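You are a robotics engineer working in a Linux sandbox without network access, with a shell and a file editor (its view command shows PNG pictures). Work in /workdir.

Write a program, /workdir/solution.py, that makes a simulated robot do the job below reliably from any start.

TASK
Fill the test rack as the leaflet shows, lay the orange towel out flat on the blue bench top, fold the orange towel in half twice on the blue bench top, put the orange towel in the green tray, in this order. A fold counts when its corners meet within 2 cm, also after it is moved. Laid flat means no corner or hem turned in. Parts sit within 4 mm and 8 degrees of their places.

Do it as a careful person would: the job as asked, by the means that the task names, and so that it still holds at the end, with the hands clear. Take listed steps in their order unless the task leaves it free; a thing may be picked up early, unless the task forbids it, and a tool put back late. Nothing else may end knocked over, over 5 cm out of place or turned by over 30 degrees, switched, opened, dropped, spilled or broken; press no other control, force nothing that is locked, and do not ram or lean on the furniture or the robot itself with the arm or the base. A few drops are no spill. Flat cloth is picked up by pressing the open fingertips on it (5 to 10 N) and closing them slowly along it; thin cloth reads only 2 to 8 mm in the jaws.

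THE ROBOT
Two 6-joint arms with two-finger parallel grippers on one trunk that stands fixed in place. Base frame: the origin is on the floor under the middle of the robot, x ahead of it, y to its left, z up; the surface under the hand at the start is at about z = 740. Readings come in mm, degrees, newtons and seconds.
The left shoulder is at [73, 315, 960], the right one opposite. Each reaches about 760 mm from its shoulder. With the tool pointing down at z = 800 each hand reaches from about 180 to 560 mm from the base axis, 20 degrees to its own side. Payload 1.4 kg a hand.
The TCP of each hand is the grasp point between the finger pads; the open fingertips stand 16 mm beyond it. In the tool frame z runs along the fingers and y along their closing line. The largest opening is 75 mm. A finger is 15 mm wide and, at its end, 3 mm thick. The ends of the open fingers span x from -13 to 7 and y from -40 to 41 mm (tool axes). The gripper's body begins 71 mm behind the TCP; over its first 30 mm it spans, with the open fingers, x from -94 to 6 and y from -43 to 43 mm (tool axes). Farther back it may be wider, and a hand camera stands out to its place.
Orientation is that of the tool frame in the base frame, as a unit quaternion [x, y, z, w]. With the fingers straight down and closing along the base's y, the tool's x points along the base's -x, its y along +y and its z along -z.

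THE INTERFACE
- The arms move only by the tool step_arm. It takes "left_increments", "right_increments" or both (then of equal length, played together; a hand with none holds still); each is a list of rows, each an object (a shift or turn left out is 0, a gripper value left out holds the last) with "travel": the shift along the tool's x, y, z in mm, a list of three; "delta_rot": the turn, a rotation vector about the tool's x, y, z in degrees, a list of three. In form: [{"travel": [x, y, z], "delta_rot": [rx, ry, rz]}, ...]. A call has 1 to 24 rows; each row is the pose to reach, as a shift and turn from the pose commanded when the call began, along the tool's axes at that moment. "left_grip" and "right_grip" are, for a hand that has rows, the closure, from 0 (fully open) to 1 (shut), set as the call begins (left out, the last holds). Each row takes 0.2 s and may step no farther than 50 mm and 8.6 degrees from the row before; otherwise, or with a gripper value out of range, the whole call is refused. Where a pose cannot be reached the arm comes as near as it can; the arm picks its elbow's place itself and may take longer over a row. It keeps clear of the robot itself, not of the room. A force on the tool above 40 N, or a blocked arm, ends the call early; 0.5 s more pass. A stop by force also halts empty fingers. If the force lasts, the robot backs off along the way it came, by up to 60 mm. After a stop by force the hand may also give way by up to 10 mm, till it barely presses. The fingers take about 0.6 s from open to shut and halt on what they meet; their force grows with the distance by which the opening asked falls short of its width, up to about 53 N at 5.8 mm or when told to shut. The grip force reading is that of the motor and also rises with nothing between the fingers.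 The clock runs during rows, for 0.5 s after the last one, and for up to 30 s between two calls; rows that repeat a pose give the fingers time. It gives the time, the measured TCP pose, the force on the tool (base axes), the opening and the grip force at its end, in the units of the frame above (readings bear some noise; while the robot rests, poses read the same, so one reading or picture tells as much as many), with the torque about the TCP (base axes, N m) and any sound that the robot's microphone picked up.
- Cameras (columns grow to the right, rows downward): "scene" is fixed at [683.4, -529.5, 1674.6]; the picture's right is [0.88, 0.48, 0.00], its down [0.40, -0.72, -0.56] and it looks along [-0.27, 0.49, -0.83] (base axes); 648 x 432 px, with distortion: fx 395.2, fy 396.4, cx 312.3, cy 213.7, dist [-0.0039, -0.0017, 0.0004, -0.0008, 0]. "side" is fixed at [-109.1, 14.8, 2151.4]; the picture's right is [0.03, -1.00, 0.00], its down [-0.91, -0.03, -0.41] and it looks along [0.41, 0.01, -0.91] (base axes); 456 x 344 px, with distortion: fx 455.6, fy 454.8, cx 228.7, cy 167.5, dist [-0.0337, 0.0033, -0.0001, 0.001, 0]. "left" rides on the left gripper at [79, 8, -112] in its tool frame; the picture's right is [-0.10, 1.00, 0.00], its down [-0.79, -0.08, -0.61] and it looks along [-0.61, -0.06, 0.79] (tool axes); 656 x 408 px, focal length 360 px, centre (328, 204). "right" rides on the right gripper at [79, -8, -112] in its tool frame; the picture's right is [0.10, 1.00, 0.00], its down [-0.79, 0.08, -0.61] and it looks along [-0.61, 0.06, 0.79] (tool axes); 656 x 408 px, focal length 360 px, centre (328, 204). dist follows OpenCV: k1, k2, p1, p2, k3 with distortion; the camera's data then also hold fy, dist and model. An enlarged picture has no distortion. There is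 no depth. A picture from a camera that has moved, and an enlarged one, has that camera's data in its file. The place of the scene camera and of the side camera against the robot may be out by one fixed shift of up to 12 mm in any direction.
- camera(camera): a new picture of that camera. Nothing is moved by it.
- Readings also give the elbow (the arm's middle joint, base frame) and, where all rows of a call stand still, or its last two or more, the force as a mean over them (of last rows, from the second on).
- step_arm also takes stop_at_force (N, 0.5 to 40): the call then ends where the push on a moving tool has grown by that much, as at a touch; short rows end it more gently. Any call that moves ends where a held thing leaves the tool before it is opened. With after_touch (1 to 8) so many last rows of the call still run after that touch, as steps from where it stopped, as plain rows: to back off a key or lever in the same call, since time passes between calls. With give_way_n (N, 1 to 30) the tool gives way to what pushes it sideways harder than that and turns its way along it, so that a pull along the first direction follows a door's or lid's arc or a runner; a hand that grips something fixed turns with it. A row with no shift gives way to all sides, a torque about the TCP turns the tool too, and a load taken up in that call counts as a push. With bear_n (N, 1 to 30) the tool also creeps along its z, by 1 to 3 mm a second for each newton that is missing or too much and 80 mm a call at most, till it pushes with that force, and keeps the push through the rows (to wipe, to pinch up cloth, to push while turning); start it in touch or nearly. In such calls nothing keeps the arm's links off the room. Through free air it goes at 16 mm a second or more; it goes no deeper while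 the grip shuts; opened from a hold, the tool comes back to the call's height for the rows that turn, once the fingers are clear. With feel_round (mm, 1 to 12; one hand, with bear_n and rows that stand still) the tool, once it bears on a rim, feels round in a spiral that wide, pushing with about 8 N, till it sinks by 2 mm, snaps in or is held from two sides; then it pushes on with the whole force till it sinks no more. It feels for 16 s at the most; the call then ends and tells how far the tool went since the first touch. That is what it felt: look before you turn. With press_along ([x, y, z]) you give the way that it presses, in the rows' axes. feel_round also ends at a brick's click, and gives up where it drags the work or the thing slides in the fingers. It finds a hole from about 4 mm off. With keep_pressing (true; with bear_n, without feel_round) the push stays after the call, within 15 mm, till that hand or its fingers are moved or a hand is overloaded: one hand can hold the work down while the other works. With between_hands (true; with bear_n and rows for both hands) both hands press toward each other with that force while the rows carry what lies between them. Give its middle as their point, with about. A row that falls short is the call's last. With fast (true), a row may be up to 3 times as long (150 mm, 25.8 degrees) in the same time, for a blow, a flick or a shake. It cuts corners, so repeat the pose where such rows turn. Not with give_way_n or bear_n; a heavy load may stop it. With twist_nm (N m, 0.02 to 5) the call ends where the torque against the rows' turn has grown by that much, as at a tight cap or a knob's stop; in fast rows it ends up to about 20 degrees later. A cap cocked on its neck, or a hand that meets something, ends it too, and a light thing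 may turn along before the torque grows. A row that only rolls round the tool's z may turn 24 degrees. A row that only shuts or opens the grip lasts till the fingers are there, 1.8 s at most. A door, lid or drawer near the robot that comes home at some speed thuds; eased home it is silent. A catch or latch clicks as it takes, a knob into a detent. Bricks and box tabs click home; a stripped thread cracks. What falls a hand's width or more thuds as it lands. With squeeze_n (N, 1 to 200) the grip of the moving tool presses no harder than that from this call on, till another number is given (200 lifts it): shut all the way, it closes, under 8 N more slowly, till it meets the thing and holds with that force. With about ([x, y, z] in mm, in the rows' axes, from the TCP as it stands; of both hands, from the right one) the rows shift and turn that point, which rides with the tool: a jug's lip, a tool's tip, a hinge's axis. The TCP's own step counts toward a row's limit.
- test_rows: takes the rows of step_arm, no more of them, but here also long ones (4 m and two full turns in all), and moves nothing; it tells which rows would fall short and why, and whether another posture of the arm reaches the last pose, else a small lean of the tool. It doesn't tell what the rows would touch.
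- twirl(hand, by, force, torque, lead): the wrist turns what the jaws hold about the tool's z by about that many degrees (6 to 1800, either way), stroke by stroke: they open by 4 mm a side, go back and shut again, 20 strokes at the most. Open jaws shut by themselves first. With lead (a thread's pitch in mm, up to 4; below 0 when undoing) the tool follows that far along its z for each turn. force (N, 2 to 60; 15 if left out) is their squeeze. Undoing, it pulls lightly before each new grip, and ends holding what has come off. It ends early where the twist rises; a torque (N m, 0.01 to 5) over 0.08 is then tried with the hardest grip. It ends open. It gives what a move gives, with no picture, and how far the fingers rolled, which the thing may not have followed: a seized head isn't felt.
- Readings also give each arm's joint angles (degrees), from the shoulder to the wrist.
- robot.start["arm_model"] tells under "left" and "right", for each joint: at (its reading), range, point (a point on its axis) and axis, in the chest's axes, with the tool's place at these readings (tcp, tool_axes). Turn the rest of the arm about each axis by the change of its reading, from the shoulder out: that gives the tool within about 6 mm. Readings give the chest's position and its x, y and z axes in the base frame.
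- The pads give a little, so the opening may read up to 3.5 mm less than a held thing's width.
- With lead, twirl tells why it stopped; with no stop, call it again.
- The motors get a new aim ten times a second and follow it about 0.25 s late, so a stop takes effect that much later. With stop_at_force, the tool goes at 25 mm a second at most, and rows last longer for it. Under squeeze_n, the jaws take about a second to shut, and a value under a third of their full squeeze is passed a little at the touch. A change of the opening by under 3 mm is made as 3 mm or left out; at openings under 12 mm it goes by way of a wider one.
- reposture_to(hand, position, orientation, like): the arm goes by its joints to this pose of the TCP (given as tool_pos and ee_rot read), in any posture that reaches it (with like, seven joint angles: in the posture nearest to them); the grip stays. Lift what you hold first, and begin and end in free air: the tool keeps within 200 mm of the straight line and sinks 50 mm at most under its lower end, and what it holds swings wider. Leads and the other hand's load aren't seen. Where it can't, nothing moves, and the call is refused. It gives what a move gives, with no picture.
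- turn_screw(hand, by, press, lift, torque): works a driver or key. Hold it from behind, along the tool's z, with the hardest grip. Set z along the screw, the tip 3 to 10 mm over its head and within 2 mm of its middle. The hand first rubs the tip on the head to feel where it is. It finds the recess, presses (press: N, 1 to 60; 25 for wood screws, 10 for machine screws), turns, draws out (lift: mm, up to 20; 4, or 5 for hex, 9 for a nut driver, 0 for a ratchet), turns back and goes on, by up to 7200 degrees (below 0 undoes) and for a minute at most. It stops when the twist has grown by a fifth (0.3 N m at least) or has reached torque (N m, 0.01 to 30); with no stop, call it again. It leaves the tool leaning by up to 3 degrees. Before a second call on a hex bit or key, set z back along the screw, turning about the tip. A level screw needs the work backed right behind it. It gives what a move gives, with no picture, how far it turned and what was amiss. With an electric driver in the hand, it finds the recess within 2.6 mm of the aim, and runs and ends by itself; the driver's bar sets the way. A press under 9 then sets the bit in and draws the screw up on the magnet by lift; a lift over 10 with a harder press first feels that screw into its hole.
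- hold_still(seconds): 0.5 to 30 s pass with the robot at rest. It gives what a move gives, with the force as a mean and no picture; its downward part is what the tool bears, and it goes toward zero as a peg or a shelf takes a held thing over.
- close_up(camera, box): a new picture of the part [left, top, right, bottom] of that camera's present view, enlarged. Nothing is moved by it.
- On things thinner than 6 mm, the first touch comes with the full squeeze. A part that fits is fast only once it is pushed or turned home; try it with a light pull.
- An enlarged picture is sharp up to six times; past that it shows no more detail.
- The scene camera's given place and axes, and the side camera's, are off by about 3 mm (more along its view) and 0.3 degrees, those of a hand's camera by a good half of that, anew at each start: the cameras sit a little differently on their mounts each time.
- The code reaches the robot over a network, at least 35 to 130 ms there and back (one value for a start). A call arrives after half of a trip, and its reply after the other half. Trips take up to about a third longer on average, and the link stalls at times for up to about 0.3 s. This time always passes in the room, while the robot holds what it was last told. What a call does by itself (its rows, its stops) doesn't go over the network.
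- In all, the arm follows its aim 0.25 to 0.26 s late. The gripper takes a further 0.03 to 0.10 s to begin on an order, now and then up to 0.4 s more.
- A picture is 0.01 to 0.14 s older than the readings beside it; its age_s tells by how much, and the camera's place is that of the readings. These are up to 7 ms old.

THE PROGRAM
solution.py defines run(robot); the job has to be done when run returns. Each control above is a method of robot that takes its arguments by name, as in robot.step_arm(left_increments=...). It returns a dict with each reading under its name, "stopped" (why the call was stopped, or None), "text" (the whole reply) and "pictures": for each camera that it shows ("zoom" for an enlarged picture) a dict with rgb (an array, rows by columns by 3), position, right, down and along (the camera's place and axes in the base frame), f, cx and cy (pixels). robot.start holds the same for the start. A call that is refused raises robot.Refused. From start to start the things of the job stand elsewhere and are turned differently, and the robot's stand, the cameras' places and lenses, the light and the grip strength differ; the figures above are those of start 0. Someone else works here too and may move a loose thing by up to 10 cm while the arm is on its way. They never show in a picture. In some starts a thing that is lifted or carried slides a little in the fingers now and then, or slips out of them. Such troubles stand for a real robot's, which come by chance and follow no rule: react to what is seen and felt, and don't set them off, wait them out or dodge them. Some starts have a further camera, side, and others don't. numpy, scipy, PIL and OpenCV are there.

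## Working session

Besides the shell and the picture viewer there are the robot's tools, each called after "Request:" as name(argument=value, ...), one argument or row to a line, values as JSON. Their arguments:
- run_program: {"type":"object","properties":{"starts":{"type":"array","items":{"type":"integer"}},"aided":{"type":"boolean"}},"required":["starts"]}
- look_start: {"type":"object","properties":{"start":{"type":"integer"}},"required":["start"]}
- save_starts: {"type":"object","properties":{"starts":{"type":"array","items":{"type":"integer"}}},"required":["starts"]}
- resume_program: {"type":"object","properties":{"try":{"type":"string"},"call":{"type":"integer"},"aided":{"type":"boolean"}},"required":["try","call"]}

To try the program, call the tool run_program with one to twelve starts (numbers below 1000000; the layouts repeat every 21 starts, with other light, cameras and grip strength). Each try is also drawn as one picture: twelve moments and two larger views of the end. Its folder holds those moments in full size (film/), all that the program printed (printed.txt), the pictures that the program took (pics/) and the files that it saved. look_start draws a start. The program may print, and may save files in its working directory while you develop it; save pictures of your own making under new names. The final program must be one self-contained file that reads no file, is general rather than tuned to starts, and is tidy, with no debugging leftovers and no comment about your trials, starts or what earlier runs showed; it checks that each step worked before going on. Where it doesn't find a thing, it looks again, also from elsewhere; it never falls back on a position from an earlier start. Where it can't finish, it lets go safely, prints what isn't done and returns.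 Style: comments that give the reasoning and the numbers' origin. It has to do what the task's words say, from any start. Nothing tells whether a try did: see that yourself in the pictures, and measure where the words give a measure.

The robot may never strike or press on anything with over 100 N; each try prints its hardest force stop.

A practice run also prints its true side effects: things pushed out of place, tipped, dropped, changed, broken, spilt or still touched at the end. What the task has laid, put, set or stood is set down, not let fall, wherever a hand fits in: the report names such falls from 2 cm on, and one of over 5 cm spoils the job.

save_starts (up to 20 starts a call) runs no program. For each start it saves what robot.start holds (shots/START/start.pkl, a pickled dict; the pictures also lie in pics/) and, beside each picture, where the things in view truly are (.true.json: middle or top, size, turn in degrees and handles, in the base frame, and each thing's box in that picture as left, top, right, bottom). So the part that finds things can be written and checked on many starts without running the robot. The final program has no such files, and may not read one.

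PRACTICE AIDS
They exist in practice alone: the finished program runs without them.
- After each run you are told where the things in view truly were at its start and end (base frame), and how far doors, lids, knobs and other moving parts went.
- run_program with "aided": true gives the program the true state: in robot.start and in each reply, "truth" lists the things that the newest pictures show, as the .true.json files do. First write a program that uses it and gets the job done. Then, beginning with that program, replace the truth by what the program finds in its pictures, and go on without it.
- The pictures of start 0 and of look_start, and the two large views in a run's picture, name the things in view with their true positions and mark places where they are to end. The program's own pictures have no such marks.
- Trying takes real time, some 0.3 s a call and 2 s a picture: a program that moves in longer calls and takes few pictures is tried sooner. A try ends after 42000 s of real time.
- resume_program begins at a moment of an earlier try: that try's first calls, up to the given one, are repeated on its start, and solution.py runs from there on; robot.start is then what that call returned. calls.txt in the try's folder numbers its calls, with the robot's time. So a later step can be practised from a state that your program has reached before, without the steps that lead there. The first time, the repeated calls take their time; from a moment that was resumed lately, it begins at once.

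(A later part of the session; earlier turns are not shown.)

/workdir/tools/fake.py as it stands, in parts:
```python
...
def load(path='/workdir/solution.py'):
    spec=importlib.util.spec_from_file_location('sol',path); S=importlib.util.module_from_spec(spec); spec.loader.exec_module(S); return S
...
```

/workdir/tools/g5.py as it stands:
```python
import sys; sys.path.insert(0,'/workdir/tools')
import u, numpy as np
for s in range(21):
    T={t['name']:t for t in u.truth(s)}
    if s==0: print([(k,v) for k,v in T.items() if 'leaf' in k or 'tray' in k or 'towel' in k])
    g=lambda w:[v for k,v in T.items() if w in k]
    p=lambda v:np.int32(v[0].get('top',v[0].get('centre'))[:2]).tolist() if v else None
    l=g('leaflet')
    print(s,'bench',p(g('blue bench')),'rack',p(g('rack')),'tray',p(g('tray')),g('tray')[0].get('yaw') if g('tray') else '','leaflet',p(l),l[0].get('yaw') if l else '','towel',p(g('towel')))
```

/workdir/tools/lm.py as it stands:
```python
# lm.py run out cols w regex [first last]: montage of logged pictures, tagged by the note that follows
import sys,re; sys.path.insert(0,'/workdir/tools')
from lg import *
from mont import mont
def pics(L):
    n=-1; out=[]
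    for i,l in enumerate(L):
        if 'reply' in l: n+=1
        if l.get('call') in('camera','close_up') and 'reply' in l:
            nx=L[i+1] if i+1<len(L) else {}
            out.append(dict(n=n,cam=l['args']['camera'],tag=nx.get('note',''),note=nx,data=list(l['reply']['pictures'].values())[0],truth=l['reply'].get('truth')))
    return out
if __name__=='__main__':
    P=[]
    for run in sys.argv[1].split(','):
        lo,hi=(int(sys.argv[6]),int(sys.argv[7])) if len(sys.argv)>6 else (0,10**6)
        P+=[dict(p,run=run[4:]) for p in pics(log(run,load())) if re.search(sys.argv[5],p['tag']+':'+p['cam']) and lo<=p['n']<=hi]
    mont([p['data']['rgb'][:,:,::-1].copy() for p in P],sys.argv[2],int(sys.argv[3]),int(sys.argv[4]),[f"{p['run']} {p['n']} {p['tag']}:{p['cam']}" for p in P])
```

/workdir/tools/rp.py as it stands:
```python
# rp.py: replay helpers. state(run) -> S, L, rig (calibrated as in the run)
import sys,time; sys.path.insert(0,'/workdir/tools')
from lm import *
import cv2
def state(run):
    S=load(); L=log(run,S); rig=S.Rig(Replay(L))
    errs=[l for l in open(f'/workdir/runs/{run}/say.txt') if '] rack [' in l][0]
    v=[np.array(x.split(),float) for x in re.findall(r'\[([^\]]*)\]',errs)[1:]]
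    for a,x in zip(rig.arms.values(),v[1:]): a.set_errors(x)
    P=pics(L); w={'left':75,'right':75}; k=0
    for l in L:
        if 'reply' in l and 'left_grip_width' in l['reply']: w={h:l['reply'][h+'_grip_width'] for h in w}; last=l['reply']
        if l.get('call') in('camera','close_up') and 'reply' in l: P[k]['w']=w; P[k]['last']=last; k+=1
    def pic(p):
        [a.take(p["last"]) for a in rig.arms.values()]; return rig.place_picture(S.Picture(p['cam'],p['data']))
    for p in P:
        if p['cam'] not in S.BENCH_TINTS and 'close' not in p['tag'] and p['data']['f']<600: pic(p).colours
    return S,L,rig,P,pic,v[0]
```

```bash
cd /workdir; cat tools/g4.py; python3 tools/g4.py | head -60; python3 - <<'E'
import pickle
L=pickle.load(open('runs/016_start97/log.pkl','rb'))
for l in L[::-1]:
    t=[t for t in (l.get('reply') or {}).get('truth') or [] if t['name']=='orange towel']
    if t: print(t); break
E
cat runs/016_start97/printed.txt | head -20; ls runs/016_start97
```

```text
import sys,pickle; sys.path.insert(0,'/workdir/tools')
from rp import *
S=load(); S.note=lambda *a,**k:None; S.say=lambda *a:None
def outl(path='v/outl.pkl'):
    R=pickle.load(open(path,'rb'))
    for r in R:
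        o=S.Outline.__new__(S.Outline); o.__dict__.update(r['o'])
        for k in('lines','orange','bare'): setattr(o,k,np.unpackbits(r['o'][k])[:S.PLAN.size//2].reshape(S.PLAN.shape[:2])>0)
        r['o']=o; r['c']=np.array(r['truth']['own_corners'])
    return R
if __name__=='__main__':
  R=[r for r in outl() if r['tag']=='flat' and r['truth']['lies_open']>=.84]; ims=[];lab=[]
  for r in sorted(R,key=lambda r:-r['truth']['lies_open']):
    o=r['o']; box,sides=o.rectangle(); c=r['c']
    try: tips=np.array([o.tip(p)[0] for p in S.box_corners(box,sides)])
    except S.Trouble: tips=S.box_corners(box,sides)*0
    d=S.norm(tips-np.roll(tips,-1,0)); err=[S.norm(c[:,:2]-t).min() for t in tips]
    cov=[o.covered[S.norm(o.border-t).argmin()] for t in tips]
    ln=[(S.norm(S.PLAN[o.lines]-t)<60).sum() for t in tips]
    print(r['run'][-3:],r['n'],r['truth']['lies_open'],'A',round(len(o.cells)*4/S.TOWEL.prod(),3),np.int32(d),'err',np.int32(err),'z',np.int32(c[:,2].max()-740),'cov',np.int32(np.array(cov)*100),'ln',o.lines.sum(),np.array(ln))
t87 267 0.99 A 0.994 [265 397 261 377] err [ 7  2  4 13] z 21 cov [32 29 30 31] ln 336 [ 0  0  0 91]
t97 152 0.99 A 1.003 [266 394 273 375] err [3 7 7 4] z 5 cov [33 32 31 32] ln 57 [0 0 0 2]
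t93 238 0.98 A 0.991 [266 374 267 405] err [ 6  3 11  1] z 10 cov [24 28 34 32] ln 68 [3 0 0 0]
t67 457 0.97 A 0.97 [265 390 276 371] err [ 2  9 12 21] z 5 cov [28 33 31 25] ln 425 [0 0 0 0]
t96 205 0.97 A 0.984 [256 384 275 388] err [ 7  5 16  2] z 18 cov [22 30 37 25] ln 98 [7 0 0 0]
t69 555 0.96 A 0.964 [268 387 267 355] err [ 2  4 10 21] z 18 cov [29 32 31 30] ln 339 [ 0  0  0 40]
t77 392 0.96 A 0.97 [263 380 259 385] err [ 4 11 12 10] z 7 cov [28 33 28 33] ln 248 [0 0 9 0]
100 322 0.96 A 0.974 [264 393 265 393] err [ 6  6  6 14] z 21 cov [31 32 29 18] ln 535 [ 0  0  0 69]
t65 337 0.95 A 0.944 [272 391 263 356] err [ 6  7 12  7] z 5 cov [30 28 31 32] ln 28 [0 0 0 8]
t67 371 0.95 A 0.953 [260 394 256 362] err [ 8 10 11 11] z 5 cov [31 31 31 36] ln 329 [0 0 0 0]
t70 375 0.95 A 0.976 [260 373 254 385] err [13  8  4  4] z 12 cov [35 26 33 34] ln 61 [0 0 4 0]
t85 174 0.95 A 0.941 [0 0 0 0] err [384 384 384 384] z 9 cov [49 49 49 49] ln 89 [0 0 0 0]
t68 460 0.94 A 0.944 [262 369 256 389] err [7 8 7 2] z 4 cov [30 30 28 32] ln 252 [ 0  0 22  0]
t93 177 0.94 A 0.962 [268 386 235 388] err [2 6 4 3] z 8 cov [29 31 25 26] ln 307 [ 32   0 187   0]
t67 399 0.93 A 0.936 [249 369 234 391] err [ 2 15  8  4] z 20 cov [29 28 32 38] ln 247 [ 0 74  9  0]
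t67 485 0.93 A 0.946 [251 374 232 393] err [ 0 13  9  4] z 7 cov [33 33 31 35] ln 92 [ 0  2 62  0]
t67 340 0.92 A 0.916 [225 367 250 397] err [ 1 18 14  8] z 16 cov [30 30 29 35] ln 411 [ 0 82 30  0]
t68 425 0.92 A 0.919 [250 385 258 359] err [17  7  8  6] z 26 cov [26 29 31 33] ln 470 [156   0   0   0]
t93 208 0.92 A 0.931 [266 393 263 374] err [2 6 7 8] z 8 cov [29 32 29 26] ln 943 [31  0  0 11]
t64 492 0.91 A 0.917 [240 391 264 364] err [11  1  2  7] z 28 cov [19 32 33 32] ln 522 [148   0   0   0]
t65 367 0.91 A 0.914 [253 339 248 389] err [ 1 12 19  7] z 19 cov [29 31 33 34] ln 450 [  0 120   0   0]
t77 361 0.91 A 0.921 [253 388 253 364] err [ 4  9 11  9] z 5 cov [29 32 30 32] ln 251 [1 0 0 0]
t63 331 0.9 A 0.907 [269 369 265 357] err [ 1  4 11  9] z 8 cov [32 27 31 35] ln 126 [0 0 0 0]
t85 142 0.9 A 0.903 [172 393 260 367] err [7 6 2 4] z 8 cov [37 29 31 38] ln 1066 [185   0   3   0]
t67 517 0.89 A 0.899 [255 390 236 366] err [ 2  7 11  6] z 8 cov [30 30 29 38] ln 1821 [ 0  0 15  1]
t85 296 0.89 A 0.914 [0 0 0 0] err [364 364 364 364] z 6 cov [48 48 48 48] ln 1573 [0 0 0 0]
t93 147 0.89 A 0.907 [266 361 212 367] err [4 4 8 8] z 9 cov [34 31 39 30] ln 409 [ 10   0 220   0]
t73 349 0.88 A 0.888 [207 374 273 367] err [3 3 5 5] z 7 cov [33 34 30 28] ln 176 [84 44  0  0]
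t63 446 0.87 A 0.88 [0 0 0 0] err [315 315 315 315] z 19 cov [49 49 49 49] ln 473 [0 0 0 0]
t64 525 0.86 A 0.863 [212 386 238 384] err [2 9 2 9] z 4 cov [29 30 30 33] ln 1210 [0 1 8 0]
t70 340 0.86 A 0.845 [194 393 254 355] err [8 3 4 3] z 9 cov [30 27 32 31] ln 680 [404   0   0   0]
t65 397 0.85 A 0.86 [228 398 243 378] err [ 2 30  9  7] z 6 cov [28 29 26 31] ln 5 [0 0 3 0]
t63 415 0.84 A 0.836 [0 0 0 0] err [322 322 322 322] z 32 cov [49 49 49 49] ln 930 [0 0 0 0]
t80 342 0.84 A 0.803 [256 329 269 327] err [42 64  7  4] z 8 cov [33 36 27 28] ln 363 [ 0 28  0  0]
[{'name': 'orange towel', 'centre': [484.0, 286.0, 754.0], 'corners': [[523.0, 96.0, 759.0], [534.0, 107.0, 754.0], [581.0, 384.0, 749.0], [344.0, 386.0, 743.0]], 'top_z': 785.0, 'own_corners': [[344.0, 386.0, 743.0], [523.0, 96.0, 759.0], [433.0, 264.0, 748.0], [502.0, 422.0, 770.0]], 'lies_open': 0.42}]
calls.txt
cp152.pkl
cp181.pkl
cp80.pkl
film
film.png
log.pkl
pics
printed.txt
say.txt
solution.py
```

```bash
cd /workdir; grep -h -A14 'FOLD1' runs/016_start{97,96,93,87,100}/say.txt | cut -c1-260 | grep -v press | head -40; grep -h -A30 'FOLD2' runs/016_start{96,87,100}/say.txt | cut -c1-260 | grep -E 'RECT|FOLD|MOVE|closed|took' | head -40; cat tools/rp.py; python3 tools/g5.py | head -30
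```

```text
[152 324s] FOLD1 15
[155 333s] hem left [257.5 436.5] [528.5 428.5] spot [382.4 412. ] true [[530, 429, 745], [508, 31, 743], [231, 59, 743], [260, 437, 743]]
[158 342s] hem right [228.7  66. ] [504.   38.7] spot [358.4  73.9] true [[530, 429, 745], [508, 31, 743], [231, 59, 743], [260, 437, 743]]
[161 351s]   closed [('left', 3.6, 59.0), ('right', 4.4, 53.5)]
[165 353s] snap took [[520, 429, 745], [489, 32, 743], [255, 52, 743], [294, 445, 743]] 0.9 w [3.6, 4.0] wall 2010
[167 357s] snap hang [[257, 442, 749], [265, 45, 743], [232, 42, 773], [224, 437, 781]] 0.2 w [3.6, 4.0] wall 2097
[169 361s] snap laid [[298, 445, 743], [360, 59, 743], [311, 49, 752], [327, 441, 749]] 0.47 w [3.6, 4.0] wall 2176
[181 388s] snap fold1 [[297, 445, 743], [360, 59, 743], [309, 49, 754], [326, 441, 749]] 0.48 w [74.8, 55.6] wall 2283
[181 388s] RECT fold1 [361. 242.] 0 [155. 409.] area 0.498 true [391  53 392  29] 0.48 pairs [[-29, 4], [51, 10], [-63, 386], [17, 392]]
[181 388s] CHECKPOINT fold1
[192 411s] OPEN left
[197 427s]   closed [('left', 2.0, 58.8)]
--
[205 400s] FOLD1 25
[208 406s] hem left [297.5 274.5] [566.5 284.5] spot [422.9 256. ] true [[307, 277, 758], [306, -107, 743], [578, -114, 745], [571, 283, 743]]
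[211 414s] hem right [ 304.7 -102. ] [ 578.5 -106.5] spot [432. -80.] true [[307, 277, 758], [306, -107, 743], [578, -114, 745], [571, 283, 743]]
[214 422s]   closed [('left', 4.1, 50.2), ('right', 4.1, 50.7)]
[218 424s] snap took [[325, 282, 745], [333, -113, 743], [565, -112, 745], [556, 285, 743]] 0.91 w [4.1, 4.1] wall 2925
[220 428s] snap hang [[288, 286, 785], [282, -107, 777], [309, -110, 746], [312, 282, 750]] 0.15 w [4.1, 4.1] wall 3008
[222 432s] snap laid [[380, 284, 750], [380, -110, 750], [355, -113, 743], [357, 284, 743]] 0.5 w [4.1, 4.1] wall 3055
[234 455s] snap fold1 [[379, 284, 750], [379, -110, 750], [354, -113, 743], [356, 284, 743]] 0.53 w [74.5, 55.9] wall 3124
[234 455s] RECT fold1 [416.5  87.2] -2 [166.9 401.1] area 0.556 true [394  26 397  24] 0.53 pairs [[23, 0], [25, 3], [0, 394], [2, 397]]
[234 455s] CHECKPOINT fold1
[239 470s] FOLD2 15 70
[242 478s] strip [434.2  86.5 740. ] [148.7 408.6] spot [419.3  87.6 740. ] true [[379, 284, 750], [379, -110, 750], [354, -113, 743], [356, 284, 743]]
--
[238 482s] FOLD1 15
[241 489s] hem left [333. 291.] [600.5 270.5] spot [454.8 256. ] true [[603, 275, 750], [592, -110, 744], [318, -105, 743], [336, 293, 743]]
[244 497s] hem right [ 315.5 -102.5] [ 590.5 -106.5] spot [443.4 -80. ] true [[603, 275, 750], [592, -110, 744], [318, -105, 743], [336, 293, 743]]
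[246 504s]   closed [('left', 4.1, 51.1), ('right', 4.0, 51.6)]
[250 506s] snap took [[591, 282, 750], [576, -115, 744], [344, -105, 744], [361, 290, 743]] 0.9 w [4.0, 3.9] wall 3153
[252 510s] snap hang [[318, 290, 753], [292, -102, 746], [273, -104, 779], [285, 283, 781]] 0.19 w [4.0, 3.9] wall 3195
[254 513s] snap laid [[348, 289, 743], [343, -106, 743], [365, -111, 751], [373, 286, 750]] 0.49 w [3.9, 3.9] wall 3241
[266 536s] snap fold1 [[347, 288, 743], [342, -106, 743], [365, -111, 751], [371, 285, 750]] 0.51 w [74.7, 55.7] wall 3310
[266 536s] RECT fold1 [406.5  83.9] -2 [157.  406.7] area 0.537 true [394  24 396  25] 0.51 pairs [[-24, 3], [-23, 5], [5, 394], [6, 396]]
[266 536s] CHECKPOINT fold1
[271 551s] FOLD2 15 70
[274 559s] strip [430.3  86.4 740. ] [140.8 420.4] spot [415.5  88.4 740. ] true [[347, 288, 743], [342, -106, 743], [365, -111, 751], [371, 285, 750]]
[276 567s]   closed [('left', 8.6, 37.9)]
--
[239 470s] FOLD2 15 70
[245 488s]   closed [('left', 8.6, 40.0)]
[248 490s] snap took [[377, 257, 750], [373, -81, 750], [349, -88, 743], [355, 260, 743]] 0.46 w [8.4, 74.8] wall 3277
[264 520s] RECT fold2 [415.   65.3] -1 [160.8 225. ] area 0.297 true [44 56 31 20] 0.29 pairs [[17, -2], [-8, -56], [-5, 43], [-30, -11]]
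[269 529s] MOVE 15 56
[274 545s]   closed [('right', 10.3, 37.6)]
[277 547s] snap took [[358, 145, 755], [364, 106, 743], [369, 162, 744], [340, 149, 743]] 0.26 w [75.1, 8.4] wall 3551
[290 570s] RECT tray [ 572.6 -319.1] 1 [169.2 221.7] area 0.306 true [32 53 31 19] 0.28 pairs [[14, -2], [-9, -53], [-1, 30], [-24, -21]]
[302 609s] FOLD2 0 56
[308 627s]   closed [('left', 10.5, 35.5)]
[311 629s] snap took [[310, 285, 743], [293, -82, 750], [316, -79, 753], [332, 275, 750]] 0.47 w [9.0, 74.5] wall 4488
[325 652s] RECT fold2 [374.1  30.3] -10 [169.3 219.5] area 0.312 true [14 35 51 25] 0.29 pairs [[-18, 10], [7, 35], [12, 8], [37, 33]]
[329 659s] MOVE 15 56
[334 675s]   closed [('right', 11.0, 39.7)]
[337 676s] snap took [[330, 136, 744], [318, 129, 743], [310, 94, 743], [350, 121, 759]] 0.27 w [74.8, 10.5] wall 4908
[350 698s] RECT tray [ 472.2 -316.7] -6 [172.3 237.6] area 0.319 true [16 31 46 24] 0.29 pairs [[-9, 14], [14, 28], [14, 8], [37, 22]]
[353 735s] FOLD2 15 70
[359 753s]   closed [('left', 9.4, 38.5)]
[362 756s] snap took [[312, -88, 751], [316, 242, 751], [292, 246, 743], [289, -94, 743]] 0.46 w [9.4, 74.9] wall 5069
[376 779s] RECT fold2 [363.   1.] 0 [167. 219.] area 0.312 true [49 32 42 52] 0.29 pairs [[-17, -50], [31, 5], [-6, -48], [42, 7]]
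[380 786s] MOVE 30 70
[385 802s]   closed [('right', 10.5, 38.6)]
[388 804s] snap took [[309, 56, 743], [318, 99, 755], [285, 99, 743], [327, 105, 743]] 0.27 w [74.9, 10.5] wall 5440
[403 831s] RECT tray [ 469.6 -318.8] -1 [167.2 229.7] area 0.315 true [37 33 31 43] 0.29 pairs [[-14, -41], [30, 1], [-15, -31], [29, 11]]
# rp.py: replay helpers. state(run) -> S, L, rig (calibrated as in the run)
import sys,time; sys.path.insert(0,'/workdir/tools')
from lm import *
import cv2
def state(run):
    S=load(); L=log(run,S); rig=S.Rig(Replay(L))
    errs=[l for l in open(f'/workdir/runs/{run}/say.txt') if '] rack [' in l][0]
    v=[np.array(x.split(),float) for x in re.findall(r'\[([^\]]*)\]',errs)[1:]]
    for a,x in zip(rig.arms.values(),v[1:]): a.set_errors(x)
    P=pics(L); w={'left':75,'right':75}; k=0
    for l in L:
        if 'reply' in l and 'left_grip_width' in l['reply']: w={h:l['reply'][h+'_grip_width'] for h in w}; last=l['reply']
        if l.get('call') in('camera','close_up') and 'reply' in l: P[k]['w']=w; P[k]['last']=last; k+=1
    def pic(p):
        [a.take(p["last"]) for a in rig.arms.values()]; return rig.place_picture(S.Picture(p['cam'],p['data']))
    for p in P:
        if p['cam'] not in S.BENCH_TINTS and 'close' not in p['tag'] and p['data']['f']<600: pic(p).colours
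    return S,L,rig,P,pic,v[0]
[('green tray', {'name': 'green tray', 'top': [530.0, -350.0, 744.0], 'size': [238.0, 188.0], 'yaw': -90.0}), ('orange towel', {'name': 'orange towel', 'centre': [586.0, 337.0, 762.0], 'corners': [[653.0, 234.0, 743.0], [605.0, 432.0, 753.0], [497.0, 459.0, 757.0], [509.0, 291.0, 753.0]], 'top_z': 816.0, 'own_corners': [[588.0, 374.0, 743.0], [655.0, 268.0, 744.0], [582.0, 230.0, 769.0], [496.0, 429.0, 743.0]], 'lies_open': 0.29, 'box': [244, 266, 302, 351]})]
0 bench [615, -10] rack [345, -330] tray [530, -350] -90.0 leaflet None  towel [586, 337]
1 bench [715, -10] rack [445, -330] tray [630, -350] -90.0 leaflet None  towel [693, 331]
2 bench [565, 140] rack [295, -180] tray [480, -200] -90.0 leaflet None  towel [499, 417]
3 bench [565, 40] rack [295, -280] tray [480, -300] -90.0 leaflet None  towel [521, 330]
4 bench [665, 40] rack [395, -280] tray [580, -300] -90.0 leaflet None  towel [604, 316]
5 bench [615, -10] rack [345, -330] tray [530, -350] -90.0 leaflet None  towel [486, 238]
6 bench [665, -10] rack [395, -330] tray [580, -350] -90.0 leaflet None  towel [581, 256]
7 bench [665, 40] rack [395, -280] tray [580, -300] -90.0 leaflet None  towel [573, 321]
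8 bench [665, 40] rack [395, -280] tray [580, -300] -90.0 leaflet None  towel [647, 346]
9 bench [665, 40] rack [395, -280] tray [580, -300] -90.0 leaflet None  towel [598, 319]
10 bench [565, 40] rack [295, -280] tray [480, -300] -90.0 leaflet None  towel [511, 342]
11 bench [615, -10] rack [345, -330] tray [530, -350] -90.0 leaflet None  towel [582, 343]
12 bench [665, 40] rack [395, -280] tray [580, -300] -90.0 leaflet None  towel [604, 329]
13 bench [515, 190] rack [245, -130] tray [430, -150] -90.0 leaflet None  towel [446, 458]
14 bench [615, 90] rack [345, -230] tray [530, -250] -90.0 leaflet None  towel [586, 375]
15 bench [565, 40] rack [295, -280] tray [480, -300] -90.0 leaflet None  towel [501, 398]
16 bench [565, 40] rack [295, -280] tray [480, -300] -90.0 leaflet None  towel [517, 315]
17 bench [615, -10] rack [345, -330] tray [530, -350] -90.0 leaflet None  towel [568, 289]
18 bench [615, 90] rack [345, -230] tray [530, -250] -90.0 leaflet None  towel [567, 361]
19 bench [665, 40] rack [395, -280] tray [580, -300] -90.0 leaflet None  towel [639, 321]
20 bench [565, 40] rack [295, -280] tray [480, -300] -90.0 leaflet None  towel [489, 398]
```

```bash
cd /workdir; for s in 96 87 100 93; do grep -h -A16 'FOLD2' runs/016_start$s/say.txt | cut -c1-200 | grep -E 'FOLD2|snap (took|hang|laid|fold2)|strip' ; echo; done; for s in 68 70 77; do grep -h -A16 'FOLD2' runs/015_start$s/say.txt | cut -c1-200 | grep -E 'FOLD2|snap (took|hang|laid|fold2)|strip' ; echo; done; cat tools/e2.py
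```

```text
[239 470s] FOLD2 15 70
[242 478s] strip [434.2  86.5 740. ] [148.7 408.6] spot [419.3  87.6 740. ] true [[379, 284, 750], [379, -110, 750], [354, -113, 743], [356, 284, 743]]
[248 490s] snap took [[377, 257, 750], [373, -81, 750], [349, -88, 743], [355, 260, 743]] 0.46 w [8.4, 74.8] wall 3277
[250 494s] snap hang [[360, 313, 777], [381, 277, 769], [371, 302, 743], [346, 300, 767]] 0.09 w [8.4, 74.8] wall 3312
[252 498s] snap laid [[357, 163, 754], [362, 121, 743], [370, 177, 744], [340, 166, 743]] 0.27 w [8.1, 74.8] wall 3363
[264 520s] snap fold2 [[357, 164, 754], [362, 121, 743], [370, 177, 744], [340, 166, 743]] 0.29 w [75.1, 74.8] wall 3424
[277 547s] snap took [[358, 145, 755], [364, 106, 743], [369, 162, 744], [340, 149, 743]] 0.26 w [75.1, 8.4] wall 3551
[280 554s] snap hang [[528, -85, 795], [540, -135, 790], [541, -93, 759], [524, -104, 776]] 0.1 w [75.1, 8.4] wall 3640

[302 609s] FOLD2 0 56
[305 618s] strip [376.4  98.7 740. ] [125.2 417. ] spot [376.4  98.7 740. ] true [[301, 297, 743], [292, -100, 751], [314, -101, 751], [324, 293, 751]]
[311 629s] snap took [[310, 285, 743], [293, -82, 750], [316, -79, 753], [332, 275, 750]] 0.47 w [9.0, 74.5] wall 4488
[313 633s] snap hang [[326, 251, 743], [312, 234, 743], [310, 223, 764], [345, 277, 761]] 0.1 w [9.0, 74.5] wall 4556
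[315 638s] snap laid [[325, 146, 743], [313, 138, 743], [306, 102, 743], [343, 136, 758]] 0.27 w [9.0, 74.5] wall 4640
[325 652s] snap fold2 [[325, 146, 743], [313, 138, 743], [306, 103, 743], [343, 136, 758]] 0.29 w [74.8, 74.5] wall 4728
[337 676s] snap took [[330, 136, 744], [318, 129, 743], [310, 94, 743], [350, 121, 759]] 0.27 w [74.8, 10.5] wall 4908
[340 683s] snap hang [[455, -100, 761], [441, -114, 759], [422, -133, 774], [459, -74, 787]] 0.1 w [74.8, 9.5] wall 5023

[353 735s] FOLD2 15 70
[356 744s] strip [371.1  78.5 740. ] [149.6 402.1] spot [356.1  79.1 740. ] true [[314, -116, 752], [327, 277, 751], [303, 280, 743], [290, -116, 743]]
[362 756s] snap took [[312, -88, 751], [316, 242, 751], [292, 246, 743], [289, -94, 743]] 0.46 w [9.4, 74.9] wall 5069
[364 760s] snap hang [[318, 193, 779], [319, 245, 772], [290, 225, 766], [330, 227, 748]] 0.09 w [9.4, 74.9] wall 5139
[366 764s] snap laid [[307, 59, 743], [313, 106, 754], [282, 102, 743], [324, 109, 743]] 0.27 w [9.4, 74.9] wall 5221
[376 779s] snap fold2 [[307, 59, 743], [313, 107, 753], [282, 102, 743], [324, 109, 743]] 0.29 w [74.9, 74.9] wall 5291
[388 804s] snap took [[309, 56, 743], [318, 99, 755], [285, 99, 743], [327, 105, 743]] 0.27 w [74.9, 10.5] wall 5440
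[391 811s] snap hang [[412, -127, 794], [418, -89, 792], [395, -115, 781], [422, -99, 766]] 0.1 w [74.9, 10.5] wall 5546

[271 551s] FOLD2 15 70
[274 559s] strip [430.3  86.4 740. ] [140.8 420.4] spot [415.5  88.4 740. ] true [[347, 288, 743], [342, -106, 743], [365, -111, 751], [371, 285, 750]]
[279 569s] snap took [[353, 268, 743], [343, -93, 743], [361, -81, 749], [377, 263, 750]] 0.45 w [8.4, 74.7] wall 3442
[281 573s] snap hang [[350, 291, 758], [382, 263, 743], [365, 257, 766], [361, 312, 770]] 0.08 w [8.2, 74.7] wall 3477
[283 578s] snap laid [[354, 170, 743], [404, 167, 743], [344, 133, 743], [367, 167, 760]] 0.26 w [8.2, 74.7] wall 3533
[291 590s] snap fold2 [[354, 170, 743], [404, 167, 743], [344, 133, 743], [367, 167, 761]] 0.28 w [74.7, 74.7] wall 3573

[484 980s] FOLD2 end 72 0
[490 994s] snap took [[439, 215, 757], [445, -133, 743], [507, -132, 744], [477, 241, 767]] 0.54 w [8.8, 75.0] wall 4723
[492 999s] snap laid [[441, -50, 761], [445, -133, 743], [507, -132, 744], [476, -24, 777]] 0.31 w [8.8, 75.0] wall 4764
[502 1014s] snap fold2 [[443, -110, 761], [446, -128, 743], [506, -128, 743], [497, -139, 755]] 0.32 w [74.8, 75.0] wall 4811
[509 1032s] snap took [[460, -106, 774], [463, -125, 743], [524, -106, 743], [514, -112, 749]] 0.27 w [74.8, 8.0] wall 4938
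[512 1038s] snap hang [[393, -343, 788], [490, -404, 747], [466, -430, 985], [421, -419, 962]] 0.13 w [74.8, 8.0] wall 5022

[397 761s] FOLD2 mid 72 25
[403 777s] snap took [[310, 247, 743], [307, -59, 752], [329, -70, 745], [340, 254, 747]] 0.43 w [74.8, 8.0] wall 3330
[405 780s] snap hang [[415, 244, 773], [438, 184, 768], [445, 221, 759], [442, 241, 763]] 0.1 w [74.8, 8.0] wall 3367
[408 787s] snap laid [[389, 183, 747], [432, 111, 743], [420, 186, 743], [416, 196, 751]] 0.24 w [74.8, 7.8] wall 3443
[418 806s] snap fold2 [[390, 189, 747], [431, 112, 743], [421, 190, 743], [418, 200, 750]] 0.26 w [74.8, 75.0] wall 3499
[424 822s] snap took [[410, 177, 768], [436, 132, 742], [435, 174, 749], [433, 181, 755]] 0.2 w [74.8, 10.8] wall 3572
[427 829s] snap hang [[522, -370, 1026], [532, -370, 974], [540, -380, 1002], [543, -373, 1012]] 0.12 w [74.8, 10.0] wall 3641
[430 836s] snap laid [[529, -203, 814], [523, -197, 763], [537, -212, 784], [544, -205, 795]] 0.22 w [74.8, 10.0] wall 3713

[417 853s] FOLD2 end 56 25
[423 866s] snap took [[446, 309, 759], [467, -40, 743], [520, -38, 743], [490, 327, 761]] 0.52 w [6.5, 74.9] wall 3552
[426 872s] snap laid [[450, 7, 773], [467, -40, 743], [520, -38, 743], [494, 23, 775]] 0.28 w [6.5, 74.9] wall 3599
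[436 888s] snap fold2 [[464, -23, 774], [467, -40, 743], [520, -38, 743], [507, -50, 754]] 0.29 w [74.9, 74.9] wall 3651

# e2.py run starts tagregex lo cols w [hi]: crops round the towel with the true corners
import sys; sys.path.insert(0,'/workdir/tools')
from rp import *
ims=[];lab=[]
for s in sys.argv[2].split(','):
    s,*r=s.split(':'); lo,hi=(list(map(int,r))+[10**6])[:2] if r else (0,10**6)
    run=sys.argv[1]+'_start'+s; S,L,rig,P,pic,_=state(run)
    for p in P:
        if not(lo<=p['n']<=hi and re.search(sys.argv[3],p['tag']+':'+p['cam'])): continue
        t=[t for t in p['truth'] or [] if t['name']=='orange towel']; q=pic(p)
        m=S.largest_patch(q.colours['orange']>0); ys,xs=np.nonzero(m)
        if not len(ys): continue
        c=np.array([xs.min()+xs.max(),ys.min()+ys.max()])/2; h=max(np.ptp(xs),np.ptp(ys))*.6+8; k=200/h
        im=cv2.warpAffine(q.rgb[:,:,::-1],np.array([[k,0,200-k*c[0]],[0,k,200-k*c[1]]]),(400,400),flags=cv2.INTER_CUBIC)
        for i,x in enumerate(q.project(np.array(t[0]['own_corners'])) if t else []):
            xy=tuple(np.int32((x-c)*k+200).tolist()); cv2.circle(im,xy,2,(255,0,255),-1); cv2.putText(im,str(i),xy,0,.5,(255,255,255))
        ims.append(im); lab.append(f"{s} {p['n']} {p['tag']}")
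mont(ims,'v/p.png',int(sys.argv[4]),int(sys.argv[5]),lab)
```

```bash
cd /workdir; python3 tools/e2.py 016 96:245:268,100:360:380 'hang|laid|peek|look-fold2' 4 400 2>&1 | tail -3
```

```text
(no output)
```

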